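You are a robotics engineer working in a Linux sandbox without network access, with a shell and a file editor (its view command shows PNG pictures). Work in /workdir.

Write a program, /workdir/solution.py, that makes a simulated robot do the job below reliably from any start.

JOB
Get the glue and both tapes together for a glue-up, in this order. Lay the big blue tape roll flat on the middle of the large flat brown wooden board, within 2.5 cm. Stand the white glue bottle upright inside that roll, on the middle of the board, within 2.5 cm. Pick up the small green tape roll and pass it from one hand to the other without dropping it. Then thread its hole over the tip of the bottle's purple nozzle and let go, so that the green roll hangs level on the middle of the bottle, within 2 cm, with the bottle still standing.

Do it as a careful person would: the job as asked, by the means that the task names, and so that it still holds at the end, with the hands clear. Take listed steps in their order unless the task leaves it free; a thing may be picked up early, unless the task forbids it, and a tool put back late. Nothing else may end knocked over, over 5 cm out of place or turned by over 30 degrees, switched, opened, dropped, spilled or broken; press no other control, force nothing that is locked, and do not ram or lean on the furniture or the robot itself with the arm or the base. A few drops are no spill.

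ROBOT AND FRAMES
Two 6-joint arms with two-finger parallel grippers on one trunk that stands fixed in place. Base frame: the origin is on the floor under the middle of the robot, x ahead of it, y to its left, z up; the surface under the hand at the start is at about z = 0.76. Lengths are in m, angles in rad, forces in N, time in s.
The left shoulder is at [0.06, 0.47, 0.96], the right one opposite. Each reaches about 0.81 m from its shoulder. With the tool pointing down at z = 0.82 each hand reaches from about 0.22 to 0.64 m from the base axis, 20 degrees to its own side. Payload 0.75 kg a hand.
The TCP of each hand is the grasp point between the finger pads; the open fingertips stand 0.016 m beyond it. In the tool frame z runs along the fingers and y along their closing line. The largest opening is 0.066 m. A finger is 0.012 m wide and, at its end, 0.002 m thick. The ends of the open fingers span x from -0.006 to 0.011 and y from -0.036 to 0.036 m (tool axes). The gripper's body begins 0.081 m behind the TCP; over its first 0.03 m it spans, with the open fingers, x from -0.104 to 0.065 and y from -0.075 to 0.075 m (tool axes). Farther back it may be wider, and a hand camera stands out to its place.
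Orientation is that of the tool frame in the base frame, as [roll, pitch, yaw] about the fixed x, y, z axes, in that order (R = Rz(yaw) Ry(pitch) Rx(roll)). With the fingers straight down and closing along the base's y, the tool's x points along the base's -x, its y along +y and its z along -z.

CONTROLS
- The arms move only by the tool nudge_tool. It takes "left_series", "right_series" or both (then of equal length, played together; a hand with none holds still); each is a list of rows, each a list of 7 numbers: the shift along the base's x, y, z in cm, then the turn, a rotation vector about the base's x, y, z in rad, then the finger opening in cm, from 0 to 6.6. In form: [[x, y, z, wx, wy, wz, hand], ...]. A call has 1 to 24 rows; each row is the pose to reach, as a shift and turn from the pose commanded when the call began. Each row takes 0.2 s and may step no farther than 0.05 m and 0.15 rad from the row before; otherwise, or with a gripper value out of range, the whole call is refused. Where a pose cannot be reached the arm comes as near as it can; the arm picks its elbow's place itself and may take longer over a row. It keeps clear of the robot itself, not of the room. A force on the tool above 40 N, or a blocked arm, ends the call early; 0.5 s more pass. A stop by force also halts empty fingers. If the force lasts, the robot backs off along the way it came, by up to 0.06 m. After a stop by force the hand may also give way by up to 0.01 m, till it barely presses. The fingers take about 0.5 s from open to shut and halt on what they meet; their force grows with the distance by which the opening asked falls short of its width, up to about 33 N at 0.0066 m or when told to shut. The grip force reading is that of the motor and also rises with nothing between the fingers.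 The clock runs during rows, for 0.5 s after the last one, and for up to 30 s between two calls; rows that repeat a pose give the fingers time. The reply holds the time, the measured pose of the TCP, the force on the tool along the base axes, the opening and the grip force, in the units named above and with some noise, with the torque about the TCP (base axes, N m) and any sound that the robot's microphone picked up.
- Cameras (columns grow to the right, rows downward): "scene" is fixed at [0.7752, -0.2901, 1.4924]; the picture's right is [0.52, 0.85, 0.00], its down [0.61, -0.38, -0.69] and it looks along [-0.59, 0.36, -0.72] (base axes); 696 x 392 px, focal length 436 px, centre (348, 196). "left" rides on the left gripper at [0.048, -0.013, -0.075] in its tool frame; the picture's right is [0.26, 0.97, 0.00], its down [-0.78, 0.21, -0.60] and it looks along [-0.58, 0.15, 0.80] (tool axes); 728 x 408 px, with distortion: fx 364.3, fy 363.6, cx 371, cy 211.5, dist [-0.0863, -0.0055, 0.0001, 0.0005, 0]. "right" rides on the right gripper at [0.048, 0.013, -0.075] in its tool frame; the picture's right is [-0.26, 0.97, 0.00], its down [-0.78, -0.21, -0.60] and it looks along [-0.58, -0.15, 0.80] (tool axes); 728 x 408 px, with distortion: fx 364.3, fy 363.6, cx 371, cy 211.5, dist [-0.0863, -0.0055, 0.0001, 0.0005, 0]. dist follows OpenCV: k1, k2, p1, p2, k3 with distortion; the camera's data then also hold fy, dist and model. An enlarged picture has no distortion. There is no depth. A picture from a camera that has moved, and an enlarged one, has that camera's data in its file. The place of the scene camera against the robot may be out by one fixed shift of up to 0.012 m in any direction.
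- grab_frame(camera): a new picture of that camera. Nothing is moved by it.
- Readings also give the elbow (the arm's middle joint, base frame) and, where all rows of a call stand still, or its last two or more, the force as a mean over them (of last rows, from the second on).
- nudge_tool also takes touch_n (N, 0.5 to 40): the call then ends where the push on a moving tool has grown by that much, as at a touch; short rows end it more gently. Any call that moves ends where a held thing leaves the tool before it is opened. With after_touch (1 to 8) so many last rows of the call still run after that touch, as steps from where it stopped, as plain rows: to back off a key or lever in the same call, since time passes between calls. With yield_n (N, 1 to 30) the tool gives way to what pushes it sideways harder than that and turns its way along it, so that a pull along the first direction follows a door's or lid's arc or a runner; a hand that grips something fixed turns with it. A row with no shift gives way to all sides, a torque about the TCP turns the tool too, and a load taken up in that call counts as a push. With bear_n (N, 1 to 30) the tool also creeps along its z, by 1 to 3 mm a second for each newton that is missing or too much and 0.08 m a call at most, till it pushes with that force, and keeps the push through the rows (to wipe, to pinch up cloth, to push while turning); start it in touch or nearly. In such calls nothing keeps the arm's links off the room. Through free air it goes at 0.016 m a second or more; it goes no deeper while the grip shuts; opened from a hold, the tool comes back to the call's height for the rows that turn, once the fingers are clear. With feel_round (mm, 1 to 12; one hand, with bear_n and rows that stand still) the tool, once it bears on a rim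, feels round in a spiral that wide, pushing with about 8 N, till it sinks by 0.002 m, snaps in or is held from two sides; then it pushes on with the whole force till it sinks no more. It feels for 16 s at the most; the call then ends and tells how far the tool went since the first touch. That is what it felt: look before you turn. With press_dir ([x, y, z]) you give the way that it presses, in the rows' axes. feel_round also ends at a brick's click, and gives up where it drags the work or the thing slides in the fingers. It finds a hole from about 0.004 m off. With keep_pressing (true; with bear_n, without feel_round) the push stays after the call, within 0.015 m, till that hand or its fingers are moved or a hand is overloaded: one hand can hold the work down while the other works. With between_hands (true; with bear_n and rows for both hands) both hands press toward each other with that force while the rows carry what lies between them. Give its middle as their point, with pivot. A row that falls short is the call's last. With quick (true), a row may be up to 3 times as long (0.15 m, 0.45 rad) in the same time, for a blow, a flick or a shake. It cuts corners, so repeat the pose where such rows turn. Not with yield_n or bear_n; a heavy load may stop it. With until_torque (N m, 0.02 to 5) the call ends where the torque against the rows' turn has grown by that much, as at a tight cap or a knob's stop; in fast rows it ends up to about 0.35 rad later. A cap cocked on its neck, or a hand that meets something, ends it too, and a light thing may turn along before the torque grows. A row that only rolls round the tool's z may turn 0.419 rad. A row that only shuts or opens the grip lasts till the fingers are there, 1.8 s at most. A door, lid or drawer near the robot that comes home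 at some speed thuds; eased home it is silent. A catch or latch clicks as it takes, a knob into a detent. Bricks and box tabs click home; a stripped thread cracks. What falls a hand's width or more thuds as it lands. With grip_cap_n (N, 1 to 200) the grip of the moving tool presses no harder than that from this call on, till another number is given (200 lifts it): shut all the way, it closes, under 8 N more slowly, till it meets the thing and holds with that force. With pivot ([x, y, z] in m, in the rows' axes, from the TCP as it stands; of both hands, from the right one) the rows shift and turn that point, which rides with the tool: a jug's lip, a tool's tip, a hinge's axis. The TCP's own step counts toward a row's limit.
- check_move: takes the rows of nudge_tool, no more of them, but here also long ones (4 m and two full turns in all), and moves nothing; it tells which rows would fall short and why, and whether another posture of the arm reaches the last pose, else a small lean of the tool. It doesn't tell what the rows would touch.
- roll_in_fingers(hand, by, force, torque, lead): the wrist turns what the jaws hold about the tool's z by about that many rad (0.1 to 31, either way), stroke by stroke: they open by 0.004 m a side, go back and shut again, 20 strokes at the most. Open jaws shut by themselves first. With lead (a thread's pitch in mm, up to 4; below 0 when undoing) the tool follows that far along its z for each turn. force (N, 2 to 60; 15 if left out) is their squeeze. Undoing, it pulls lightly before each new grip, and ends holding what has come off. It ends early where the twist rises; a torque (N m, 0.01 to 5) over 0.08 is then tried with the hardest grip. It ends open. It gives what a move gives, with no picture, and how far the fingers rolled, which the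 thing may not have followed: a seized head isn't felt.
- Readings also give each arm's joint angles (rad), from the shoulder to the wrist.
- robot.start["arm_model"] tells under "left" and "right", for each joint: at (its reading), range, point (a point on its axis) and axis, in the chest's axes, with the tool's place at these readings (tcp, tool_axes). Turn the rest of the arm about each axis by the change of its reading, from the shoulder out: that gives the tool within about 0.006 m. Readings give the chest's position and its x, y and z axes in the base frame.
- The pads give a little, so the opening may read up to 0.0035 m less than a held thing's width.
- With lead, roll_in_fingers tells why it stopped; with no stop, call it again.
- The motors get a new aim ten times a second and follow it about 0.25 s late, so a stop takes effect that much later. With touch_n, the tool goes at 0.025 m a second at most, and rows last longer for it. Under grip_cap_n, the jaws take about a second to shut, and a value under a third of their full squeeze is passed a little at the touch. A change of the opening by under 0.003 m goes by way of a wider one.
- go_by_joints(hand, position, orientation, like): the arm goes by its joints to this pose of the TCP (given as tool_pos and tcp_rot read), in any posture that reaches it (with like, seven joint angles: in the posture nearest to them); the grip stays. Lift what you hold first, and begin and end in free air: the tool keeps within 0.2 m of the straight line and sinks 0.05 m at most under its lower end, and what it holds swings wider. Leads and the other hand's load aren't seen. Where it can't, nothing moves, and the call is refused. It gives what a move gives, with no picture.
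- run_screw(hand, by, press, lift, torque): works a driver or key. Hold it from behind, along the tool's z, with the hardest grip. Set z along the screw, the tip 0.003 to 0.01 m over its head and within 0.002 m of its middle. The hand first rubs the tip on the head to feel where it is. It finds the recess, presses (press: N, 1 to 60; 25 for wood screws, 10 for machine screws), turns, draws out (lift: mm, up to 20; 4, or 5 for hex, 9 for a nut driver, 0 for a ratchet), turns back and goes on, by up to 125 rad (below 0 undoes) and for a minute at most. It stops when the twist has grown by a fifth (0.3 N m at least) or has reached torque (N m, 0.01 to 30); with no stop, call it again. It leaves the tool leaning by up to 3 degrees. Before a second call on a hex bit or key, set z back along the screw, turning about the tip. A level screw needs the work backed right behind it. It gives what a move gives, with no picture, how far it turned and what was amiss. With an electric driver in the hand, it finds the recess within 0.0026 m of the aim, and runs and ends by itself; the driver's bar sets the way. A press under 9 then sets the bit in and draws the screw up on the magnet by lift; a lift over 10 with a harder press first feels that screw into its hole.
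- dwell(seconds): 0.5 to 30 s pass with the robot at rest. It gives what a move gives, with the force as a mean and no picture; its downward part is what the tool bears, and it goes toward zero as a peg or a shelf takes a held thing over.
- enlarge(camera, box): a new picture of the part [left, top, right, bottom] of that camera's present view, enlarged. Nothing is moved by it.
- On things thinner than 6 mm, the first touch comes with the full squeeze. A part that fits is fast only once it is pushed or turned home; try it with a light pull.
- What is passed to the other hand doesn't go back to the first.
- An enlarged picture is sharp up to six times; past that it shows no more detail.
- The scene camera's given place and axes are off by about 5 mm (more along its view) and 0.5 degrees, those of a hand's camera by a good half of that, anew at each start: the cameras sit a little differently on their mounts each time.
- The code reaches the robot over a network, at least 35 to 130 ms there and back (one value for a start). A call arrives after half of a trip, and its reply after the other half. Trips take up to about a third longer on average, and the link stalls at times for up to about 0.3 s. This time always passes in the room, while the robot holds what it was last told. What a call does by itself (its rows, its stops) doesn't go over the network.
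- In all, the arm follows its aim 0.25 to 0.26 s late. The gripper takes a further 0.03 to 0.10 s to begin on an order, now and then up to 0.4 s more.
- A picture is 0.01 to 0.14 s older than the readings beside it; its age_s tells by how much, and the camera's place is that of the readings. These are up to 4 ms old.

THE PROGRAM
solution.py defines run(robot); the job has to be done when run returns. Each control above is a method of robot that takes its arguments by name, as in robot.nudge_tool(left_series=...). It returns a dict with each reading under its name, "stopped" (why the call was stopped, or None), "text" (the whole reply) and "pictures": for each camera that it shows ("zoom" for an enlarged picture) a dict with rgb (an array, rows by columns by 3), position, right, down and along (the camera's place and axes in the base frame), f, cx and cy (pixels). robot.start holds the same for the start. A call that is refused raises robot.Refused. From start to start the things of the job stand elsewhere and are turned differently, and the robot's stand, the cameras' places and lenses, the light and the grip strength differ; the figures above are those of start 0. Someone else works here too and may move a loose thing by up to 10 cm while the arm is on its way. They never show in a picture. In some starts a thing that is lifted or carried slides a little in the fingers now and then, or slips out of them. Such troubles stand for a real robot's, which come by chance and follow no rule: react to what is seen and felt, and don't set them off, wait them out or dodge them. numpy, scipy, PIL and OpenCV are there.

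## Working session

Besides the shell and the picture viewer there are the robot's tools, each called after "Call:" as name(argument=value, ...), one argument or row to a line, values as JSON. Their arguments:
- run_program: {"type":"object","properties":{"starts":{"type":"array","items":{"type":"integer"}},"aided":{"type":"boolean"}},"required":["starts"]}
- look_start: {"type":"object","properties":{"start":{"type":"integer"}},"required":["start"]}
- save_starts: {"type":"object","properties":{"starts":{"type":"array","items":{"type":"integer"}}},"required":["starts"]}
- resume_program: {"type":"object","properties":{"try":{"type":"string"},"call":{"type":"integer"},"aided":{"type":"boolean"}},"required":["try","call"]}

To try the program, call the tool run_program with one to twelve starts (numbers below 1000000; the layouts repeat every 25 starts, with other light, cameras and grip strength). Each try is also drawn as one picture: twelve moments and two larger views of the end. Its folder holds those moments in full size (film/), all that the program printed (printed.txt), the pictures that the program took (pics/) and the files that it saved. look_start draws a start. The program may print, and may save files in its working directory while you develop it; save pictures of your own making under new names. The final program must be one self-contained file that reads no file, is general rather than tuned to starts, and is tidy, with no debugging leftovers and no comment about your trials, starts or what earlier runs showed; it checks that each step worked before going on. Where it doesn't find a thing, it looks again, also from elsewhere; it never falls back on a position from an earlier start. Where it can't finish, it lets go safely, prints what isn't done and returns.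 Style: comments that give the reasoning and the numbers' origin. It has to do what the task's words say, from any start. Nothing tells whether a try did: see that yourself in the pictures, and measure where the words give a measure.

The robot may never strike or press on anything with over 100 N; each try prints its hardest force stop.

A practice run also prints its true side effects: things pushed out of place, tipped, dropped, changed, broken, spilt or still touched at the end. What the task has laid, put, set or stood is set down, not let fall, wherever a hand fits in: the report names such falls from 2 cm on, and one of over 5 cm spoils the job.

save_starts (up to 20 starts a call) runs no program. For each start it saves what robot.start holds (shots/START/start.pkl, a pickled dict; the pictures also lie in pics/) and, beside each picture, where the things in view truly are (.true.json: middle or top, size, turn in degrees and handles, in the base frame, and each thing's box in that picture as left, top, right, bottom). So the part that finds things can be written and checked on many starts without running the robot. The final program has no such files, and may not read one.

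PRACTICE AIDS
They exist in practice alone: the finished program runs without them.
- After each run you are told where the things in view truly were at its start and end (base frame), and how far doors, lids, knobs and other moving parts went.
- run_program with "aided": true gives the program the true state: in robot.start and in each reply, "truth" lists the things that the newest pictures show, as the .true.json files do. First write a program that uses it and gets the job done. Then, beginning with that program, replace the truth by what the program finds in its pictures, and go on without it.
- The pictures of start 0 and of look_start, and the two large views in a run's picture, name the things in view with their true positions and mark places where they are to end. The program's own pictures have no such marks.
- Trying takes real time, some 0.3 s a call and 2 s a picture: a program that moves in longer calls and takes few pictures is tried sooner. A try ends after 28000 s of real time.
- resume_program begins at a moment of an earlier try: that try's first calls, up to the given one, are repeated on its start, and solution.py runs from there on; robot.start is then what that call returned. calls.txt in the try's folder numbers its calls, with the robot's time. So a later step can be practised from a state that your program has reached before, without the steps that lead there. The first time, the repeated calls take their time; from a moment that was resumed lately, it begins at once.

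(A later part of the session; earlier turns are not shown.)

View /workdir/dev/m0.png

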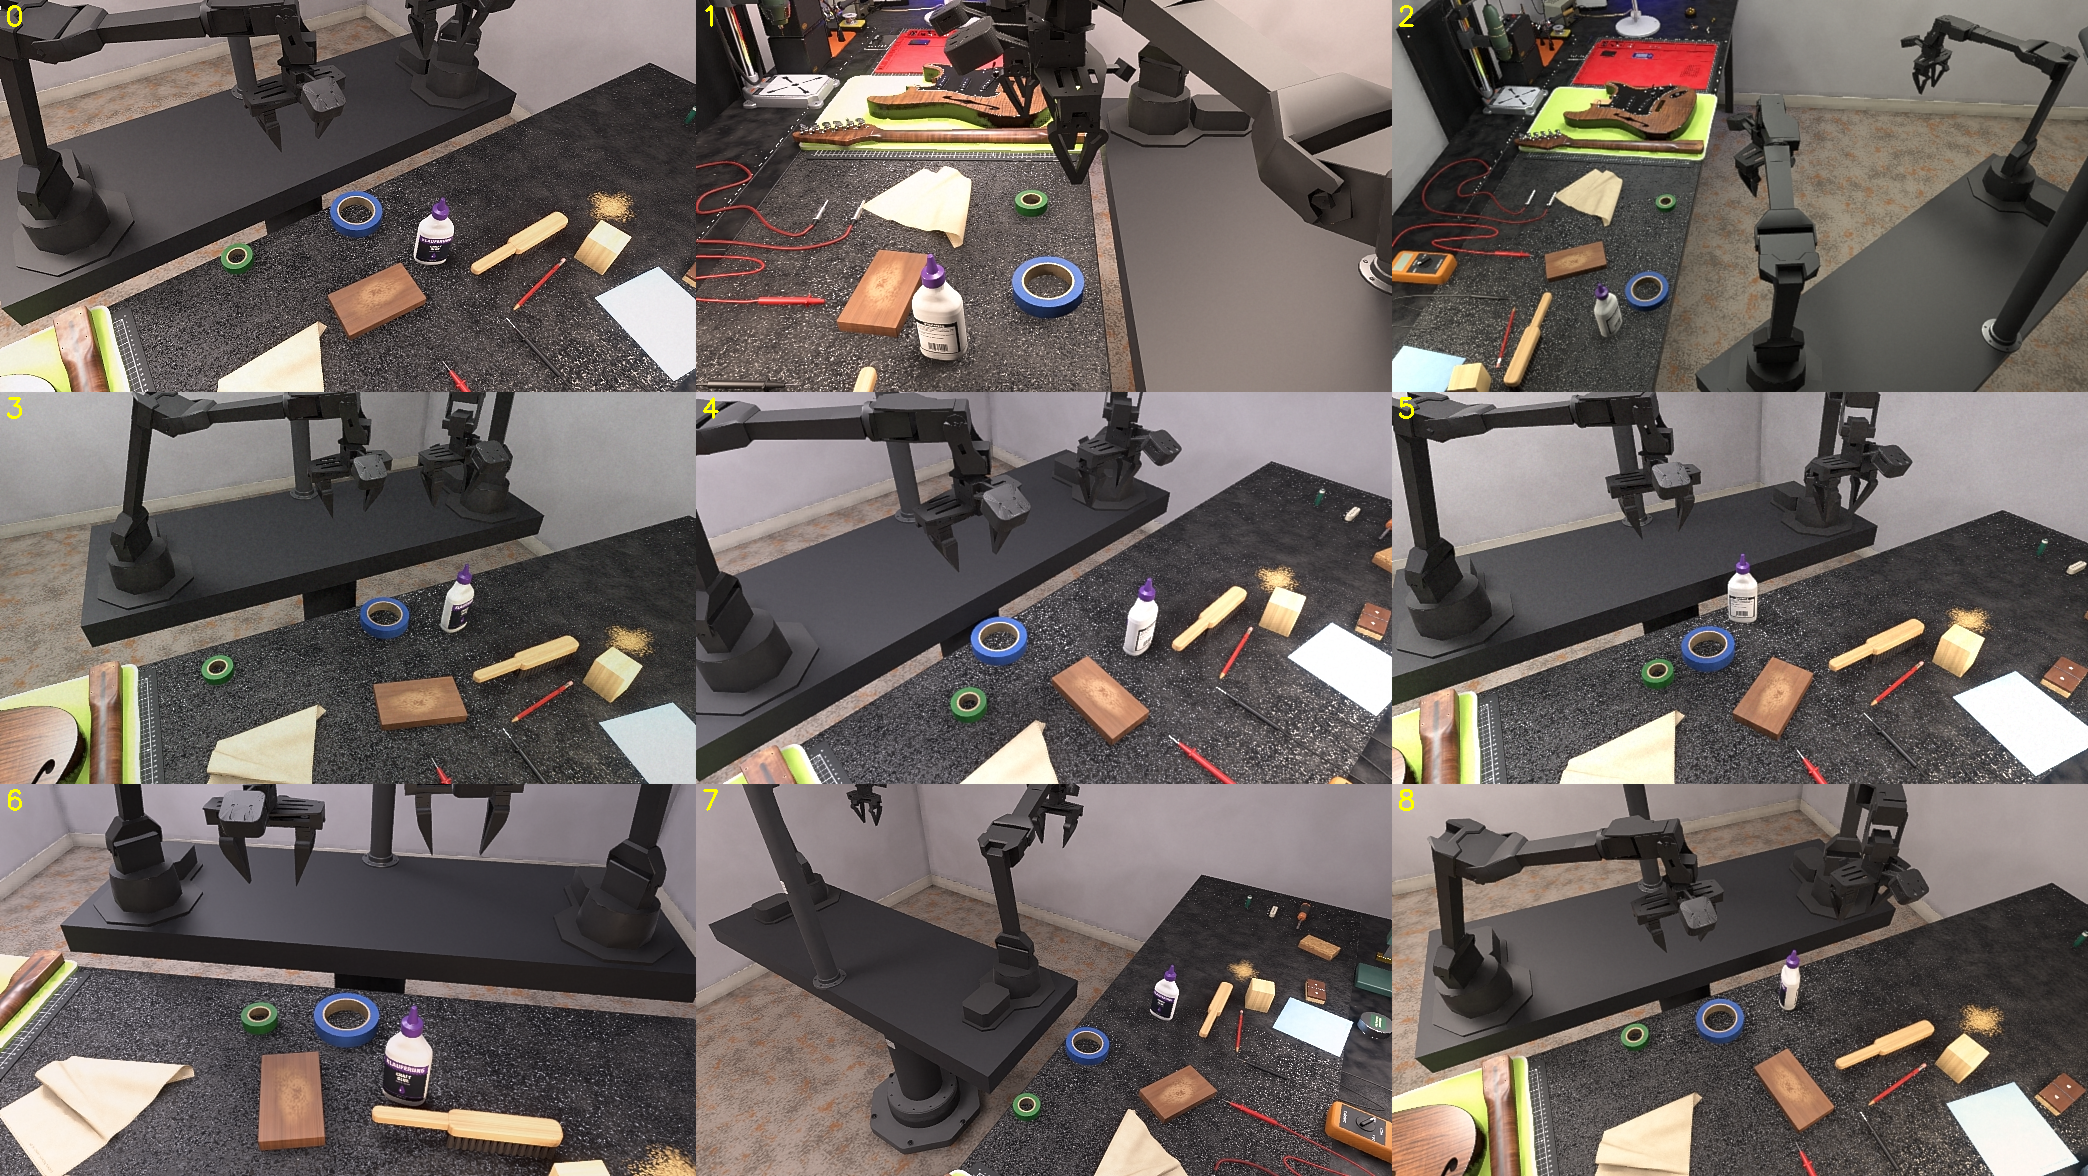

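View /workdir/dev/m27.png

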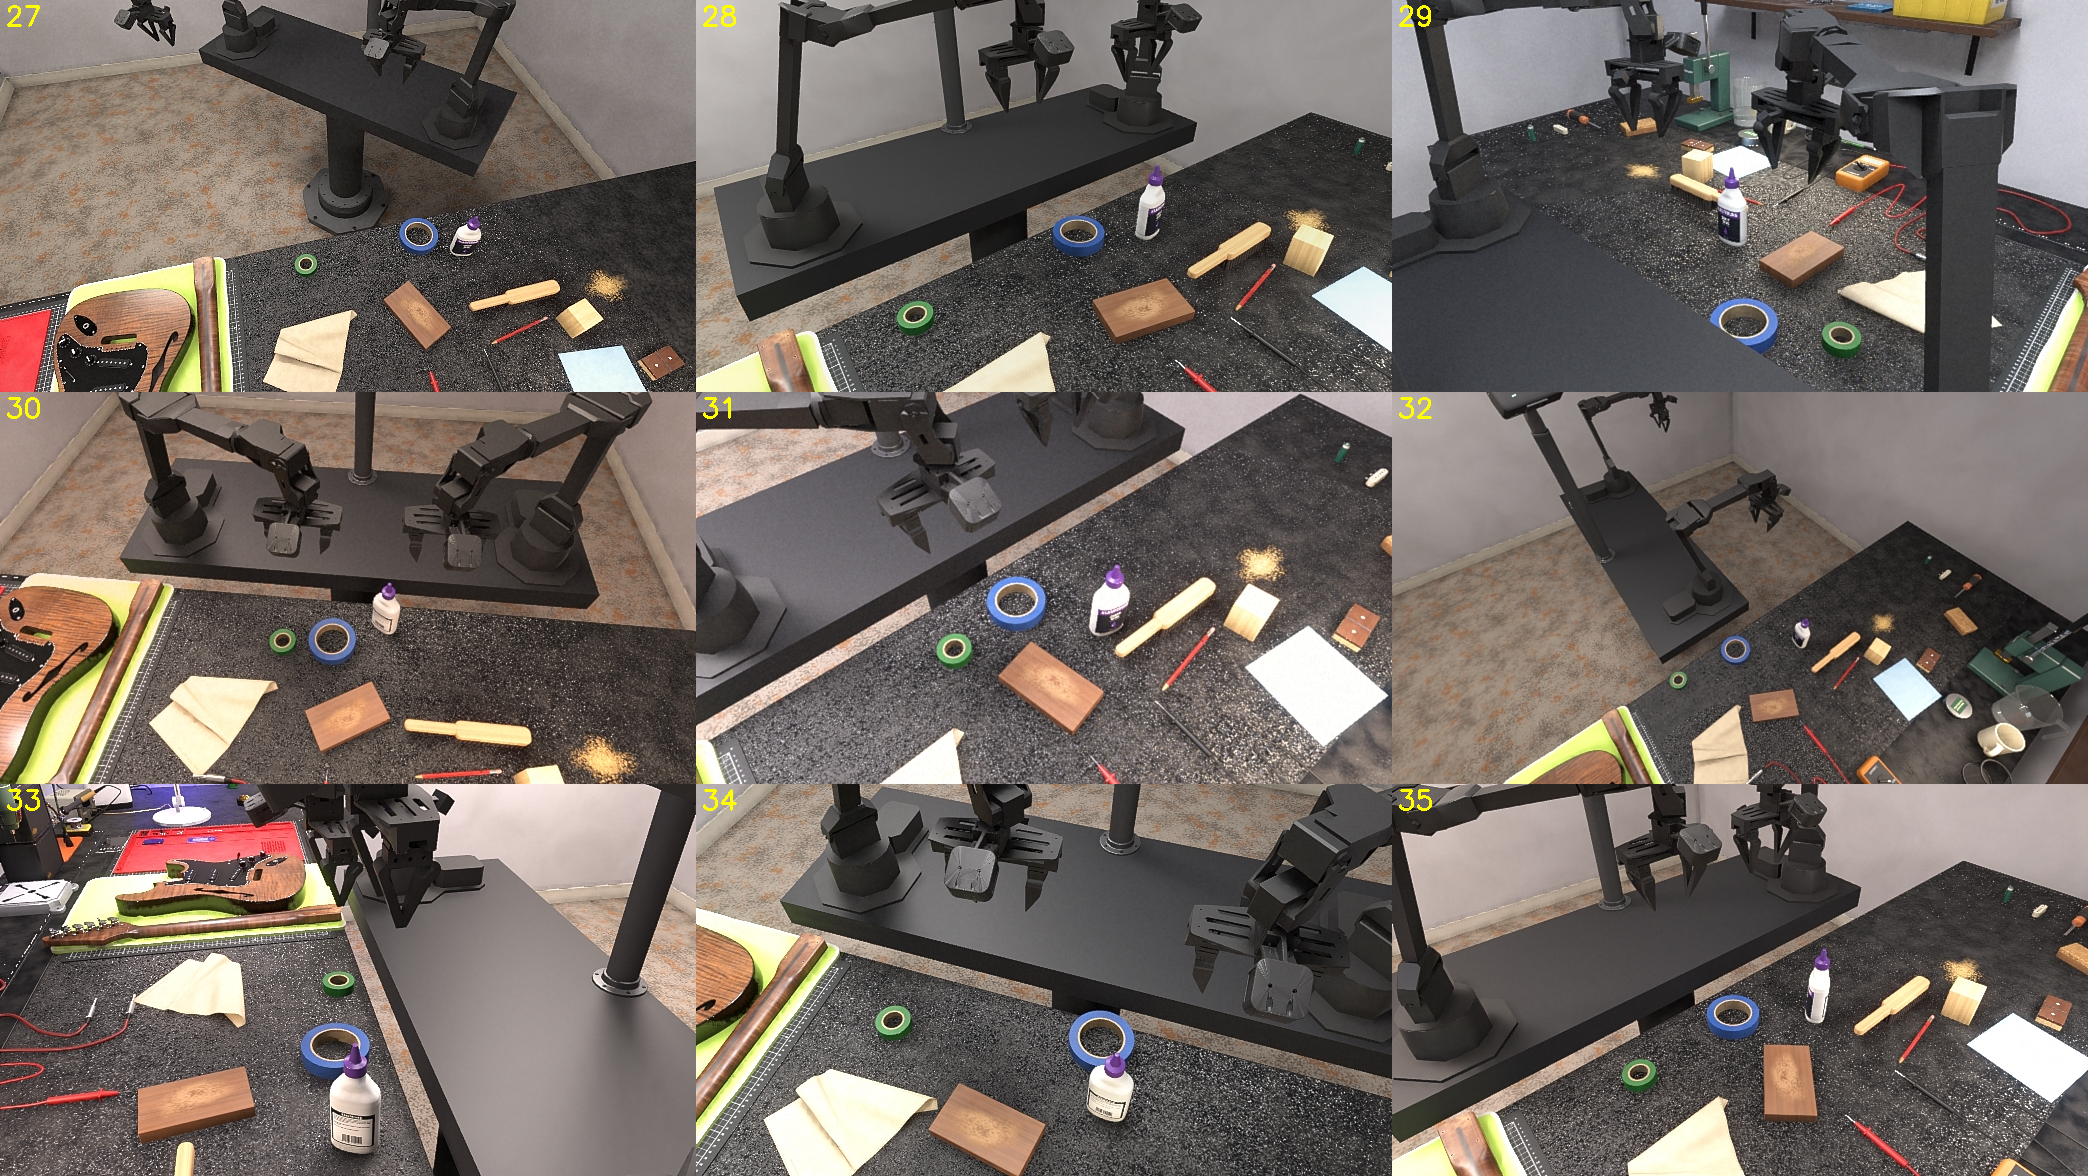

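```bash
cd /workdir; cat > solution.py <<'E'
import numpy as np, time, pickle
def run(robot):
    s=robot.start
    print([k for k in s]); print(s.get('truth'))
    tr={t['name']:t for t in s['truth']['things']} if isinstance(s['truth'],dict) else {t['name']:t for t in s['truth']}
    out=[]
    for n in ['glue bottle','insulating tape','masking tape','walnut offcut']:
        b=tr[n]['box']; cx=(b[0]+b[2])/2; cy=(b[1]+b[3])/2; h=max(b[2]-b[0],b[3]-b[1])*0.6
        t0=time.time()
        r=robot.enlarge(camera='scene',box=[int(cx-h),int(cy-h),int(cx+h),int(cy+h)])
        print(n,time.time()-t0,r['text'][:300],{c:{a:(v if a!='rgb' else v.shape) for a,v in p.items()} for c,p in r['pictures'].items()})
        out.append(r)
    t0=time.time()
    r=robot.nudge_tool(left_series=[[0,0,1,0,0,0,6.6],[0,0,2,0,0,0,6.6]])
    print(time.time()-t0,r['text'],list(r['pictures']), [k for k in r], type(r['pictures']))
    t0=time.time()
    r=robot.grab_frame(camera='left')
    print(time.time()-t0,r['text'],list(r['pictures']))
    t0=time.time()
    r=robot.check_move(left_series=[[0,0,1,0,0,0,6.6],[50,0,2,0,0,0,6.6]])
    print(time.time()-t0,r['text'],list(r['pictures']),[k for k in r])
    t0=time.time()
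    r=robot.go_by_joints(hand='left',position=[0.3,0.3,1.1],orientation=[3.14,0,2.5])
    print(time.time()-t0,r['text'],list(r['pictures']))
    r=robot.dwell(seconds=1)
    print(r['text'],list(r['pictures']))
    r=robot.nudge_tool(left_series=[[0,0,1,0,0,0,6.6]],right_series=[[0,0,1,0,0,0,0]])
    print(r['text'],list(r['pictures']))
    r=robot.enlarge(camera='left',box=[200,100,500,300])
    print(r['text'],{c:{a:(v if a!='rgb' else v.shape) for a,v in p.items()} for c,p in r['pictures'].items()})
E
```

```text
(no output)
```

Call:
run_program(
  starts=[1],
  aided=true,
)

```text
start 1: the program crashed; ended at 0 s after 0 calls; force stops 0; side effects: none; picture: runs/003_start1/film.png
truly, at the start (base frame, m): masking tape middle [0.291, -0.036, 0.772], turned -114.0 degrees; walnut offcut middle [0.542, -0.026, 0.77], turned 83.0 degrees; glue bottle middle [0.437, 0.079, 0.847], turned -8.0 degrees; insulating tape middle [0.324, -0.263, 0.769], turned 5.0 degrees; polishing cloth middle [0.516, -0.27, 0.768], its own corners [[0.455, -0.14, 0.761], [0.534, -0.291, 0.761], [0.558, -0.399, 0.761], [0.654, -0.259, 0.761]], 70% lying open; guitar end jack plug middle [0.65, -0.23, 0.767], turned 179.0 degrees; bench brush middle [0.518, 0.269, 0.783], turned -90.0 degrees
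truly, at the end (base frame, m): masking tape middle [0.291, -0.036, 0.772], turned -114.0 degrees; walnut offcut middle [0.542, -0.026, 0.77], turned 83.0 degrees; glue bottle middle [0.437, 0.079, 0.847], turned -8.0 degrees; insulating tape middle [0.324, -0.263, 0.769], turned 5.0 degrees; polishing cloth middle [0.516, -0.27, 0.768], its own corners [[0.455, -0.14, 0.761], [0.534, -0.291, 0.761], [0.558, -0.399, 0.761], [0.654, -0.259, 0.761]], 70% lying open; guitar end jack plug middle [0.65, -0.23, 0.767], turned 179.0 degrees; bench brush middle [0.518, 0.269, 0.783], turned -90.0 degrees
['stopped', 'text', 't', 'left_tool_pos', 'left_tcp_rot', 'left_wrist_force', 'left_torque', 'left_width', 'left_grasp_force', 'left_joint angles', 'left_elbow', 'right_tool_pos', 'right_tcp_rot', 'right_wrist_force', 'right_torque', 'right_width', 'right_grasp_force', 'right_joint angles', 'right_elbow', 'chest position', 'chest axes', 'truth', 'pictures', 'arm_model']
[{'name': 'masking tape', 'centre': [0.291, -0.036, 0.772], 'size': [0.112, 0.112, 0.025], 'yaw': -114.0, 'tilt': 0, 'foot_top_z': [0.76, 0.785]}, {'name': 'walnut offcut', 'centre': [0.542, -0.026, 0.77], 'size': [0.16, 0.09, 0.02], 'yaw': 83.0, 'tilt': 0, 'foot_top_z': [0.76, 0.78]}, {'name': 'glue bottle', 'centre': [0.437, 0.079, 0.847], 'size': [0.066, 0.042, 0.175], 'yaw': -8.0, 'tilt': 0, 'foot_top_z': [0.76, 0.935]}, {'name': 'insulating tape', 'centre': [0.324, -0.263, 0.769], 'size': [0.062, 0.062, 0.019], 'yaw': 5.0, 'tilt': 0, 'foot_top_z': [0.76, 0.779]}, {'name': 'polishing cloth', 'centre': [0.516, -0.27, 0.768], 'corners': [[0.654, -0.259, 0.761], [0.455, -0.14, 0.761], [0.449, -0.337, 0.769], [0.558, -0.399, 0.761]], 'top_z': 0.792, 'own_corners': [[0.455, -0.14, 0.761], [0.534, -0.291, 0.761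], [0.558, -0.399, 0.761], [0.654, -0.259, 0.761]], 'lies_open': 0.7}, {'name': 'guitar end jack plug', 'centre': [0.65, -0.23, 0.767], 'size': [0.014, 0.014, 0.079], 'yaw': 179.0, 'tilt': 90, 'foot_top_z': [0.76, 0.774]}, {'name': 'bench brush', 'centre': [0.518, 0.269, 0.783], 'size': [0.252, 0.034, 0.046], 'yaw': -90.0, 'tilt': 0, 'foot_top_z': [0.76, 0.806]}]
Traceback (most recent call last):
  File "solution.py", line 8, in run
    b=tr[n]['box']; cx=(b[0]+b[2])/2; cy=(b[1]+b[3])/2; h=max(b[2]-b[0],b[3]-b[1])*0.6
      ~~~~~^^^^^^^
KeyError: 'box'
```

```bash
cd /workdir; python3 - <<'E'
s=open('solution.py').read()
s=s.replace("b=tr[n]['box']; cx=(b[0]+b[2])/2; cy=(b[1]+b[3])/2; h=max(b[2]-b[0],b[3]-b[1])*0.6","c=s['pictures']['scene']; d=np.array(tr[n]['centre'])-c['position']; z=d@c['along']; cx=c['cx']+c['f']*d@c['right']/z; cy=c['cy']+c['f']*d@c['down']/z; h=max(tr[n]['size'])*0.6*c['f']/z")
s=s.replace("print([k for k in s]); print(s.get('truth'))","")
open('solution.py','w').write(s)
E
```

```text
(no output)
```

Call:
run_program(
  starts=[1],
  aided=true,
)

```text
start 1: the program ran to its end; ended at 7 s after 11 calls; force stops 0; side effects: none; picture: runs/004_start1/film.png
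truly, at the start (base frame, m): masking tape middle [0.291, -0.036, 0.772], turned -114.0 degrees; walnut offcut middle [0.542, -0.026, 0.77], turned 83.0 degrees; glue bottle middle [0.437, 0.079, 0.847], turned -8.0 degrees; insulating tape middle [0.324, -0.263, 0.769], turned 5.0 degrees; polishing cloth middle [0.516, -0.27, 0.768], its own corners [[0.455, -0.14, 0.761], [0.534, -0.291, 0.761], [0.558, -0.399, 0.761], [0.654, -0.259, 0.761]], 70% lying open; guitar end jack plug middle [0.65, -0.23, 0.767], turned 179.0 degrees; bench brush middle [0.518, 0.269, 0.783], turned -90.0 degrees
truly, at the end (base frame, m): masking tape middle [0.291, -0.036, 0.772], turned -114.0 degrees; walnut offcut middle [0.542, -0.026, 0.77], turned 83.0 degrees; glue bottle middle [0.437, 0.079, 0.847], turned -8.0 degrees; insulating tape middle [0.324, -0.263, 0.769], turned 5.0 degrees; polishing cloth middle [0.516, -0.27, 0.768], its own corners [[0.455, -0.14, 0.761], [0.534, -0.291, 0.761], [0.558, -0.399, 0.761], [0.654, -0.259, 0.761]], 70% lying open; bench brush middle [0.518, 0.269, 0.783], turned -90.0 degrees; guitar end jack plug middle [0.65, -0.23, 0.767], turned 179.0 degrees; maple test block middle [0.61, 0.4, 0.795], turned -78.0 degrees; pencil middle [0.595, 0.255, 0.764], turned -81.0 degrees
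7.9]
left_torque: [0.29, 0.28, 0.02]
left_width: 0.0659
left_grasp_force: 0.0
left_joint angles: [0.618, -0.183, 0.0, 1.665, -0.002, 1.686, -0.026]
left_elbow: [0.0631, 0.468, 1.266]
right_tool_pos: [0.3307, -0.1273, 1.0496]
right_tcp_rot: [-3.129, -0.007, -3.14]
right_wrist_force: [1.1, 2.5, 0.3]
right_torque: [-0.08, 0.22, 0.01]
right_width: 0.0659
right_grasp_force: 0.1
right_joint angles: [0.904, 0.279, 0.0, 1.232, -0.002, 1.644, 0.901]
right_elbow: [0.147, -0.3599, 1.2322]
chest position: [-0.0, -0.0001, 0.96]
chest axes: [[1.0, 0.0, 0.0], [0.0, 1.0, 0.0], [0.0, 0.0, 1.0]] []
t: 5.0
left_tool_pos: [0.3025, 0.2981, 1.0921]
left_tcp_rot: [-3.141, -0.026, 2.498]
left_wrist_force: [8.4, -7.2, 5.0]
left_mean force: [9.2, -7.98, 6.14]
left_torque: [0.17, 0.12, 0.03]
left_width: 0.0659
left_grasp_force: 0.1
left_joint angles: [0.618, -0.185, 0.0, 1.669, 0.0, 1.684, -0.028]
left_elbow: [0.0631, 0.468, 1.266]
right_tool_pos: [0.3307, -0.1273, 1.0496]
right_tcp_rot: [-3.128, -0.007, -3.14]
right_wrist_force: [1.9, 1.5, 2.0]
right_mean force: [1.7, 1.63, 1.37]
right_torque: [-0.05, 0.18, 0.01]
right_width: 0.0659
right_grasp_force: 0.0
right_joint angles: [0.904, 0.279, 0.0, 1.232, -0.002, 1.644, 0.901]
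right_elbow: [0.147, -0.3599, 1.2322]
chest position: [-0.0, -0.0001, 0.96]
chest axes: [[1.0, 0.0, 0.0], [0.0, 1.0, 0.0], [0.0, 0.0, 1.0]] []
t: 6.3
left_tool_pos: [0.3012, 0.299, 1.0994]
left_tcp_rot: [-3.141, -0.03, 2.498]
left_wrist_force: [-1.6, 1.6, -8.6]
left_torque: [-0.33, -0.31, -0.05]
left_width: 0.0659
left_grasp_force: 0.0
left_joint angles: [0.618, -0.185, 0.0, 1.644, 0.0, 1.712, -0.028]
left_elbow: [0.0631, 0.468, 1.266]
right_tool_pos: [0.3299, -0.128, 1.0587]
right_tcp_rot: [-3.126, -0.007, -3.14]
right_wrist_force: [-9.3, -12.9, -9.8]
right_torque: [0.39, -0.18, 0.04]
right_width: 0.0
right_grasp_force: 23.2
right_joint angles: [0.904, 0.279, 0.0, 1.203, -0.003, 1.677, 0.901]
right_elbow: [0.147, -0.3599, 1.2322]
left joints allow a turn about the tool's z of: [2.967, -2.967]
right joints allow a turn about the tool's z of: [2.094, -3.84]
chest position: [-0.0, -0.0001, 0.96]
chest axes: [[1.0, 0.0, 0.0], [0.0, 1.0, 0.0], [0.0, 0.0, 1.0]] []
1.98 times; it has an f, cx and cy of its own {'zoom': {'position': array([0.2562, 0.3165, 1.1758]), 'right': array([0.3754, 0.9268, 0.0064]), 'down': array([ 0.7569, -0.3106,  0.575 ]), 'along': array([ 0.5349, -0.211 , -0.8182]), 'f': 722.3, 'cx': 408.3, 'cy': 228.0, 'age_s': 0.042, 'rgb': (409, 728, 3)}}
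```

```bash
cd /workdir; ls -R runs/004_start1 | head -80; cat runs/004_start1/calls.txt; grep -v -E "^(right_|chest|left_(elbow|torque|width|grasp))" runs/004_start1/printed.txt | cut -c1-600 | head -70
```

```text
runs/004_start1:
calls.txt
film
film.png
pics
printed.txt
solution.py

runs/004_start1/film:
00_0s.png
01_0s.png
02_0s.png
03_5s.png
04_5s.png
05_5s.png
06_5s.png
07_5s.png
08_5s.png
09_7s.png
10_7s.png
11_7s.png

runs/004_start1/pics:
000_left.json
000_left.png
000_right.json
000_right.png
000_scene.json
000_scene.png
001_zoom.json
001_zoom.png
002_zoom.json
002_zoom.png
003_zoom.json
003_zoom.png
004_zoom.json
004_zoom.png
006_left.json
006_left.png
012_zoom.json
012_zoom.png
1 0.1 s enlarge
2 0.3 s enlarge
3 0.4 s enlarge
4 0.5 s enlarge
5 1.6 s nudge_tool
6 1.6 s grab_frame
7 1.8 s check_move
8 3.4 s go_by_joints
9 5.0 s dwell
10 6.3 s nudge_tool
11 6.5 s enlarge
glue bottle 1.2388505935668945 2.47 times; it has an f, cx and cy of its own {'zoom': {'position': array([0.2953, 0.573 , 1.3795]), 'right': array([-1.    , -0.0078,  0.    ]), 'down': array([-0.0045,  0.5721, -0.8202]), 'along': array([ 0.0064, -0.8201, -0.5721]), 'f': 1327.6, 'cx': 606.9, 'cy': -88.8, 'age_s': 0.054, 'rgb': (392, 696, 3)}}
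insulating tape 0.5816788673400879 10.32 times; it has an f, cx and cy of its own {'zoom': {'position': array([0.2953, 0.573 , 1.3795]), 'right': array([-1.    , -0.0078,  0.    ]), 'down': array([-0.0045,  0.5721, -0.8202]), 'along': array([ 0.0064, -0.8201, -0.5721]), 'f': 5555.1, 'cx': 471.8, 'cy': 82.5, 'age_s': 0.038, 'rgb': (392, 696, 3)}}
masking tape 0.538442850112915 4.56 times; it has an f, cx and cy of its own {'zoom': {'position': array([0.2953, 0.573 , 1.3795]), 'right': array([-1.    , -0.0078,  0.    ]), 'down': array([-0.0045,  0.5721, -0.8202]), 'along': array([ 0.0064, -0.8201, -0.5721]), 'f': 2454.6, 'cx': 322.9, 'cy': -237.0, 'age_s': 0.045, 'rgb': (392, 696, 3)}}
walnut offcut 0.5035426616668701 3.19 times; it has an f, cx and cy of its own {'zoom': {'position': array([0.2953, 0.573 , 1.3795]), 'right': array([-1.    , -0.0078,  0.    ]), 'down': array([-0.0045,  0.5721, -0.8202]), 'along': array([ 0.0064, -0.8201, -0.5721]), 'f': 1716.2, 'cx': 843.6, 'cy': -121.1, 'age_s': 0.042, 'rgb': (392, 696, 3)}}
0.6237173080444336 t: 1.6
left_tool_pos: [0.2719, 0.1013, 1.1178]
left_tcp_rot: [3.136, -0.001, -3.141]
left_wrist_force: [-9.5, 16.2, -12.3]
left_joint angles: [1.049, 0.274, 0.0, 1.012, 0.0, 1.862, 1.049]
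left joints allow a turn about the tool's z of: [4.014, -1.92]
0.894991397857666 taken ['left']
0.34740591049194336 left hand would fall short: row 2 (row 2: joint 5 at its end (1 is at the shoulder); short by 0.406 m and 0.0 rad; no clear posture reaches the last pose from here) [] ['stopped', 'text', 'left hand would fall short', 'truth', 'pictures']
1.162956953048706 t: 3.4
left_tool_pos: [0.3028, 0.2976, 1.0927]
left_tcp_rot: [-3.141, -0.026, 2.498]
left_wrist_force: [10.6, -8.7, 7.9]
left_joint angles: [0.618, -0.183, 0.0, 1.665, -0.002, 1.686, -0.026]
t: 5.0
left_tool_pos: [0.3025, 0.2981, 1.0921]
left_tcp_rot: [-3.141, -0.026, 2.498]
left_wrist_force: [8.4, -7.2, 5.0]
left_mean force: [9.2, -7.98, 6.14]
left_joint angles: [0.618, -0.185, 0.0, 1.669, 0.0, 1.684, -0.028]
t: 6.3
left_tool_pos: [0.3012, 0.299, 1.0994]
left_tcp_rot: [-3.141, -0.03, 2.498]
left_wrist_force: [-1.6, 1.6, -8.6]
left_joint angles: [0.618, -0.185, 0.0, 1.644, 0.0, 1.712, -0.028]
left joints allow a turn about the tool's z of: [2.967, -2.967]
right joints allow a turn about the tool's z of: [2.094, -3.84]
1.98 times; it has an f, cx and cy of its own {'zoom': {'position': array([0.2562, 0.3165, 1.1758]), 'right': array([0.3754, 0.9268, 0.0064]), 'down': array([ 0.7569, -0.3106,  0.575 ]), 'along': array([ 0.5349, -0.211 , -0.8182]), 'f': 722.3, 'cx': 408.3, 'cy': 228.0, 'age_s': 0.042, 'rgb': (409, 728, 3)}}
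```

```bash
cd /workdir; cat > dev/tile.py <<'E'
import sys,cv2,numpy as np
def tile(files,out,cols=2,scale=1.0):
    ims=[]
    for f in files:
        im=cv2.imread(f) if isinstance(f,str) else f
        c=np.zeros((409,728,3),np.uint8)
        if im.shape[1]>728 or im.shape[0]>409:
            k=min(728/im.shape[1],409/im.shape[0]); im=cv2.resize(im,None,fx=k,fy=k,interpolation=cv2.INTER_AREA)
        c[:im.shape[0],:im.shape[1]]=im[:409,:728]
        if isinstance(f,str): cv2.putText(c,'/'.join(f.split('/')[-3::2]),(5,18),0,0.55,(0,255,255),1)
        ims.append(c)
    while len(ims)%cols: ims.append(np.zeros_like(ims[0]))
    m=np.vstack([np.hstack(ims[j:j+cols]) for j in range(0,len(ims),cols)])
    if scale!=1: m=cv2.resize(m,None,fx=scale,fy=scale,interpolation=cv2.INTER_AREA)
    cv2.imwrite(out,m)
if __name__=='__main__':
    cols=int(sys.argv[1]); sc=float(sys.argv[2]); tile(sys.argv[3:],'dev/t.png',cols,sc)
E
python3 dev/tile.py 2 1 runs/004_start1/pics/00[1-4]_zoom.png runs/004_start1/pics/006_left.png runs/004_start1/pics/012_zoom.png
```

```text
(no output)
```

View /workdir/dev/t.png

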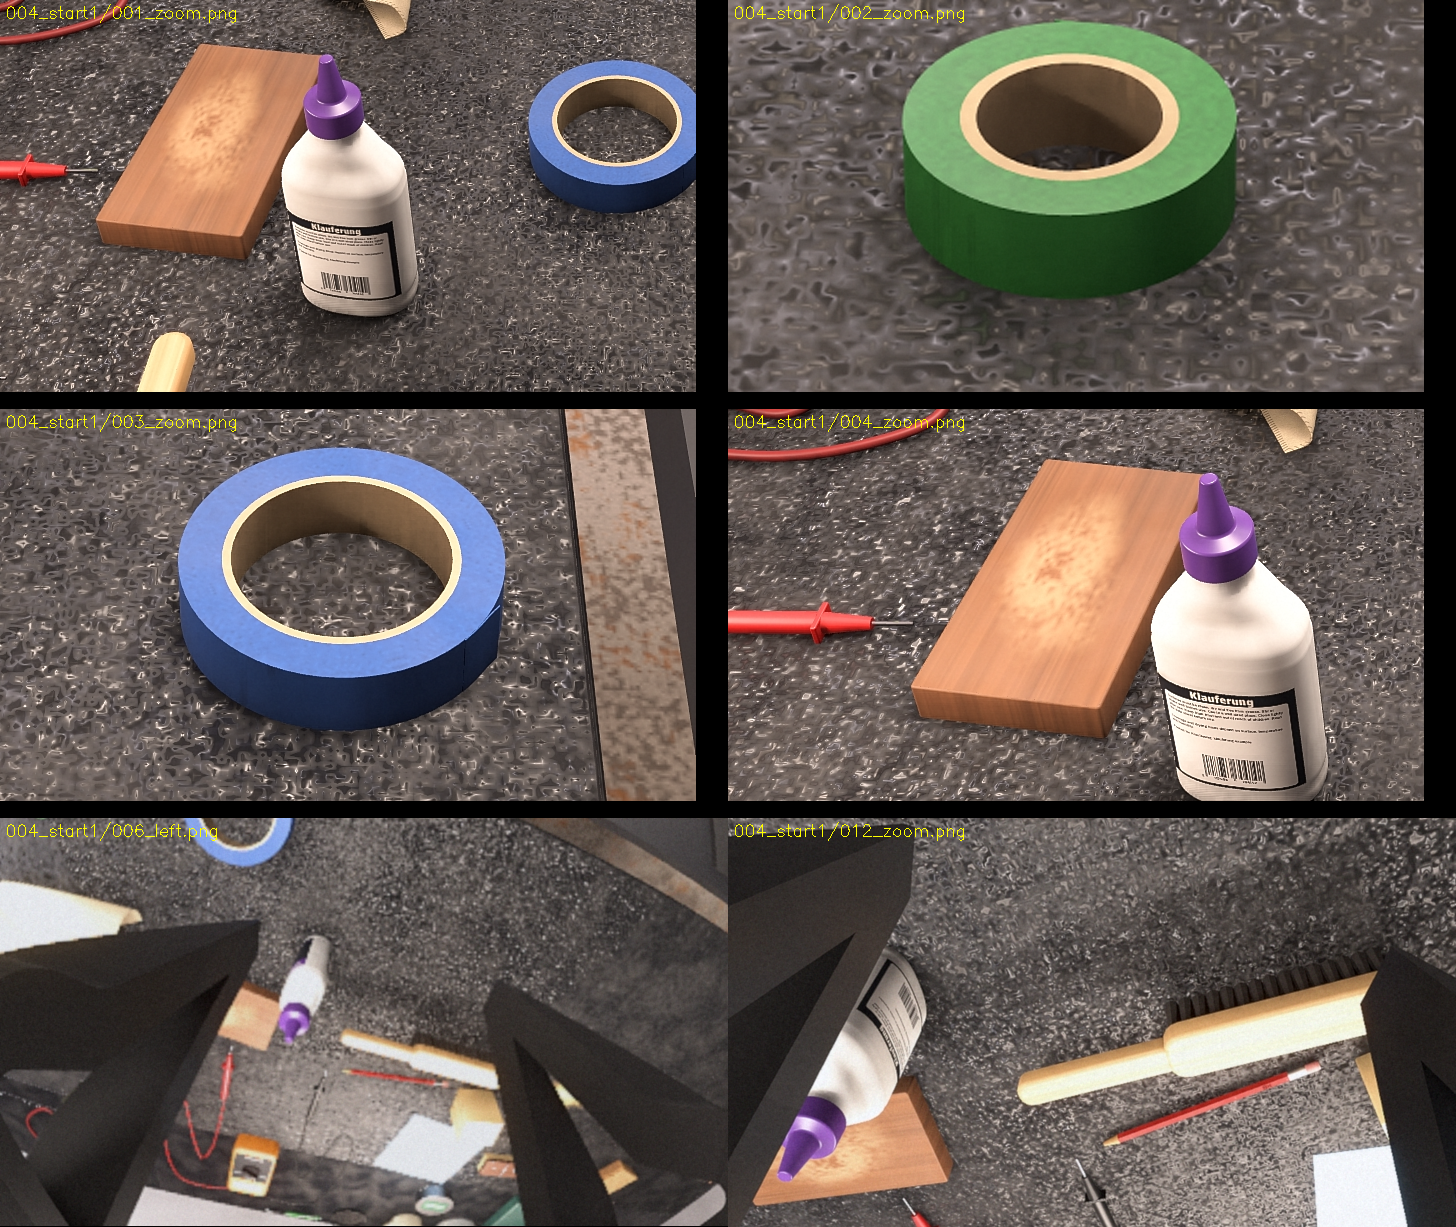

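```bash
cd /workdir; cat > dev/kin.py <<'E'
import numpy as np, pickle
from scipy.spatial.transform import Rotation as Rot
SIGN={'left':-1.0,'right':1.0}
UPPER=np.hypot(0.06,0.3); BEND=np.arctan2(0.06,0.3); FORE=0.3; HAND=0.1997
LO=np.array([-3.054,-1.815,0.035,-3.054,-1.833,-3.054]); HI=np.array([3.054,1.222,3.107,3.054,2.199,3.054])
R0=np.array([[0,0,1],[0,1,0],[-1,0,0.]])
def rx(a): c,s=np.cos(a),np.sin(a); return np.array([[1,0,0],[0,c,-s],[0,s,c]])
def ry(a): c,s=np.cos(a),np.sin(a); return np.array([[c,0,s],[0,1,0],[-s,0,c]])
def rz(a): c,s=np.cos(a),np.sin(a); return np.array([[c,-s,0],[s,c,0],[0,0,1]])
def shoulder(h): return np.array([0.06,-0.47*SIGN[h],0.96])
def fk(h,q):
    s=SIGN[h]; A=rz(s*q[0]); e=shoulder(h)+A@ry(q[1]+BEND)@[0,0,UPPER]
    B=A@ry(q[1]+q[2]-np.pi/2); w=e+B[:,0]*FORE
    R=B@rx(s*q[3])@ry(q[4])@rx(s*q[5])@R0
    return w+R[:,2]*HAND,R
def ik(h,p,R):
    s=SIGN[h]; w=np.array(p)-R[:,2]*HAND-shoulder(h); r=np.hypot(w[0],w[1]); d=np.linalg.norm(w)
    if d>UPPER+FORE-1e-4: return []
    az=np.arctan2(w[1],w[0]); a=np.arccos((UPPER**2+d*d-FORE**2)/(2*UPPER*d)); b=np.arccos((UPPER**2+FORE**2-d*d)/(2*UPPER*FORE))
    q2=np.arctan2(r,w[2])-a-BEND; q3=np.pi-b+BEND
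    M=(rz(az)@ry(q2+q3-np.pi/2)).T@R@R0.T; out=[]
    for k in (1,-1):
        q5=k*np.arccos(np.clip(M[0,0],-1,1)); q4=np.arctan2(k*M[1,0],-k*M[2,0]); q6=np.arctan2(k*M[0,1],k*M[0,2])
        q=np.array([s*az,q2,q3,s*q4,q5,s*q6])
        if np.all(q>LO) and np.all(q<HI): out.append(q)
    return out
def tool_rot(az,tilt,spin=0.0):
    "fingers lean by tilt from straight down toward azimuth az; spin about them (0: camera on the near/low side)"
    return rz(az)@ry(np.pi/2-tilt)@rx(spin)@R0
def read(r,h):
    q=np.array(r[h+'_joint angles'])[[0,1,3,4,5,6]]
    return np.array(r[h+'_tool_pos']),Rot.from_euler('xyz',r[h+'_tcp_rot']).as_matrix(),q
E
cat > dev/exp1.py <<'E'
def run(robot):
    log=[]; cmd={}
    tr={t['name']:np.array(t['centre']) for t in robot.start['truth']}
    last=[robot.start]
    def rec(kind,h,r,**k):
        d={a:b for a,b in r.items() if a not in('text',)}
        log.append(dict(kind=kind,hand=h,r=d,cmd=cmd.get(h),**k))
        if 'left_tool_pos' in r: last[0]=r
        return r
    def go(h,p,R):
        qs=ik(h,p,R); q0=read(last[0],h)[2]
        if not qs: print('no ik',h,p); return False
        q=min(qs,key=lambda q:np.abs(q[3:]).max()+0.1*np.abs(q-q0).sum())
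        try: r=robot.go_by_joints(hand=h,position=list(map(float,p)),orientation=Rot.from_matrix(R).as_euler('xyz').tolist(),like=np.insert(q,2,0).tolist())
        except robot.Refused as e: print('refused',h,p,q,e); return False
        cmd[h]=(np.array(p),R,q); rec('go',h,r)
        if r['stopped']: print('stopped',r['stopped'])
        return True
    def nud(h,d,w=(0,0,0),n=2,hand=6.6):
        d=np.array(d,float); w=np.array(w,float)
        rows=[[*(100*d*k/n),*(w*k/n),hand] for k in range(1,n+1)]; rows+= [rows[-1]]*2
        r=robot.nudge_tool(**{h+'_series':[list(map(float,x)) for x in rows]})
        p,R,q=cmd[h]; p=p+d; R=Rot.from_rotvec(w).as_matrix()@R
        cmd[h]=(p,R,min(ik(h,p,R),key=lambda x:np.abs(x-q).sum())); rec('nudge',h,r)
    def shot(h,box=(0,0,728,408)):
        rec('shot',h,robot.enlarge(camera=h,box=list(box)),state={a:b for a,b in last[0].items() if a not in('text','pictures')})
    def scene(p,size):
        c=robot.start['pictures']['scene']; d=p-c['position']; z=d@c['along']; u=c['cx']+c['f']*d@c['right']/z; v=c['cy']+c['f']*d@c['down']/z; k=size*0.5*c['f']/z
        try: rec('shot','scene',robot.enlarge(camera='scene',box=[int(u-k),int(v-k),int(u+k),int(v+k)]),state={a:b for a,b in last[0].items() if a not in('text','pictures')})
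        except robot.Refused as e: print(e)
    D=np.radians
    scene(tr['glue bottle'],0.2); scene(tr['glue bottle']+[0,0,0.06],0.09)
    def azi(h,p): v=p-shoulder(h); return np.arctan2(v[1],v[0])
    go('left',[0.25,0.45,1.12],tool_rot(0,0))
    h='right'; g=tr['insulating tape']; b=tr['masking tape']
    for tgt,tilt,spin,daz,back in [(g,0,0,0,0.12),(g,0,0,-60,0.12),(g,0,0,0,0.06),(g,25,0,0,0.10),(g,25,180,-35,0.10),(g,25,180,35,0.10),(b,0,0,-40,0.15),(b,25,0,0,0.15),(b,0,0,0,0.12)]:
        R=tool_rot(azi(h,tgt)+D(daz),D(tilt),D(spin))
        if go(h,tgt-R[:,2]*back,R): shot(h)
    scene(cmd[h][0]+[0,0,0.06],0.25)
    for ax in range(3):
        for k in [3,3,3,3,-3,-3,-3,-3,-3,-3,3,3]:
            d=np.zeros(3); d[ax]=k*1e-3; nud(h,d)
            shot(h)
    nud(h,[0,0,0.08],n=4)
    go(h,[0.25,-0.45,1.12],tool_rot(0,0))
    h='left'; c=tr['glue bottle']+[0,0,0.05]
    for tilt,spin,daz,back in [(60,180,30,0.14),(60,180,30,0.07),(60,180,30,0.14),(90,90,0,0.14),(90,90,0,0.08),(90,-90,0,0.14),(90,180,20,0.14),(60,180,-20,0.14)]:
        R=tool_rot(azi(h,c)+D(daz),D(tilt),D(spin))
        if go(h,c-R[:,2]*back+[0,0,0.02],R): shot(h); scene(cmd[h][0]-R[:,2]*0.05,0.25)
    pickle.dump(log,open('log.pkl','wb'))
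E
cat dev/kin.py dev/exp1.py > solution.py
python3 - <<'E'
import sys; sys.path.insert(0,'/workdir/dev')
from kin import *
for i in range(4):
    s=pickle.load(open(f'/workdir/shots/{i}/start.pkl','rb'))
    for h in ('left','right'):
        p,R,q=read(s,h); q=np.array(s['arm_model'][h]['at'])[[0,1,3,4,5,6]]; p2,R2=fk(h,q)
        print(np.round(p-p2,4),np.round(Rot.from_matrix(R.T@R2).as_rotvec(),4),[np.round(x-q,3) for x in ik(h,p,R)])
E
```

```text
[-0.      0.0004 -0.0001] [0.     0.0015 0.0013] [array([-0.   , -0.002,  0.003, -0.001, -0.002,  0.001])]
[-0.0001 -0.0005  0.0001] [-0.0006  0.0008 -0.0015] [array([ 0.   , -0.002,  0.002, -0.001, -0.   ,  0.002])]
[-0.0001  0.0002 -0.    ] [-0.0001  0.0013  0.001 ] [array([ 0.   , -0.002,  0.002, -0.001, -0.002,  0.001])]
[-0.0001 -0.0004  0.0001] [-0.0003  0.0014 -0.0013] [array([ 0.   , -0.002,  0.002, -0.001, -0.001,  0.001])]
[-0.0005  0.0003  0.0001] [-0.0015  0.0002  0.0011] [array([-0.001, -0.002,  0.002,  0.001, -0.001,  0.001])]
[-0.0004 -0.0001  0.    ] [-0.0007  0.0006 -0.0001] [array([ 0.   , -0.002,  0.002, -0.001, -0.001,  0.   ])]
[-0.0002  0.0004 -0.    ] [-0.      0.001   0.0022] [array([ 0.   , -0.002,  0.003, -0.001, -0.001,  0.002])]
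[-0.0002 -0.0003  0.0002] [-0.0014  0.0017 -0.0012] [array([ 0.001, -0.001,  0.001, -0.002,  0.   ,  0.002])]
```

```bash
cd /workdir; sed -i 's/UPPER=np.hypot(0.06,0.3); BEND=np.arctan2(0.06,0.3)/UPPER=np.hypot(0.05955,0.3); BEND=np.arctan2(0.05955,0.3)/' dev/kin.py; cat dev/kin.py dev/exp1.py > solution.py
```

```text
(no output)
```

Call:
run_program(
  starts=[0],
  aided=true,
)

```text
start 0: the program ran to its end; ended at 100 s after 118 calls; force stops 0; side effects: none; picture: runs/005_start0/film.png
truly, at the start (base frame, m): masking tape middle [0.265, 0.043, 0.772], turned -7.0 degrees; walnut offcut middle [0.461, -0.036, 0.77], turned -94.0 degrees; glue bottle middle [0.433, 0.114, 0.847], turned 59.0 degrees; insulating tape middle [0.239, -0.222, 0.769], turned -41.0 degrees; polishing cloth middle [0.516, -0.27, 0.768], its own corners [[0.455, -0.14, 0.761], [0.534, -0.291, 0.761], [0.558, -0.399, 0.761], [0.654, -0.259, 0.761]], 70% lying open; bench brush middle [0.518, 0.269, 0.783], turned -90.0 degrees
truly, at the end (base frame, m): masking tape middle [0.265, 0.043, 0.772], turned -7.0 degrees; walnut offcut middle [0.461, -0.036, 0.77], turned -94.0 degrees; glue bottle middle [0.433, 0.114, 0.847], turned 59.0 degrees; insulating tape middle [0.239, -0.222, 0.769], turned -41.0 degrees; bench brush middle [0.518, 0.269, 0.783], turned -90.0 degrees; pencil middle [0.595, 0.255, 0.764], turned -81.0 degrees; maple test block middle [0.61, 0.4, 0.795], turned -78.0 degrees; black test probe middle [0.675, 0.145, 0.765], turned -90.0 degrees; guitar neck middle [0.539, -0.507, 0.787], turned -90.0 degrees; red test probe middle [0.675, -0.005, 0.765], turned -90.0 degrees
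refused left [0.30477203 0.17019241 0.917     ] [ 1.29626377  0.40681809  2.55106915 -2.25003705  1.45460192 -0.14261232] it found no way there; nothing moved
```

```bash
cd /workdir; ls runs/005_start0 ; ls runs/005_start0/pics/*.png | wc -l; ls runs/005_start0/pics/*zoom.png > /tmp/l; F=$(sed -n '1,3p;6,8p;9,12p' /tmp/l; tail -14 /tmp/l); python3 dev/tile.py 4 0.7 $F; ls -la *.pkl runs/005_start0/*.pkl
```

```text
calls.txt
film
film.png
log.pkl
pics
printed.txt
solution.py
65
-rw-r--r-- 1 agent agent 54927345 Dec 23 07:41 runs/005_start0/log.pklls: cannot access '*.pkl': No such file or directory
```

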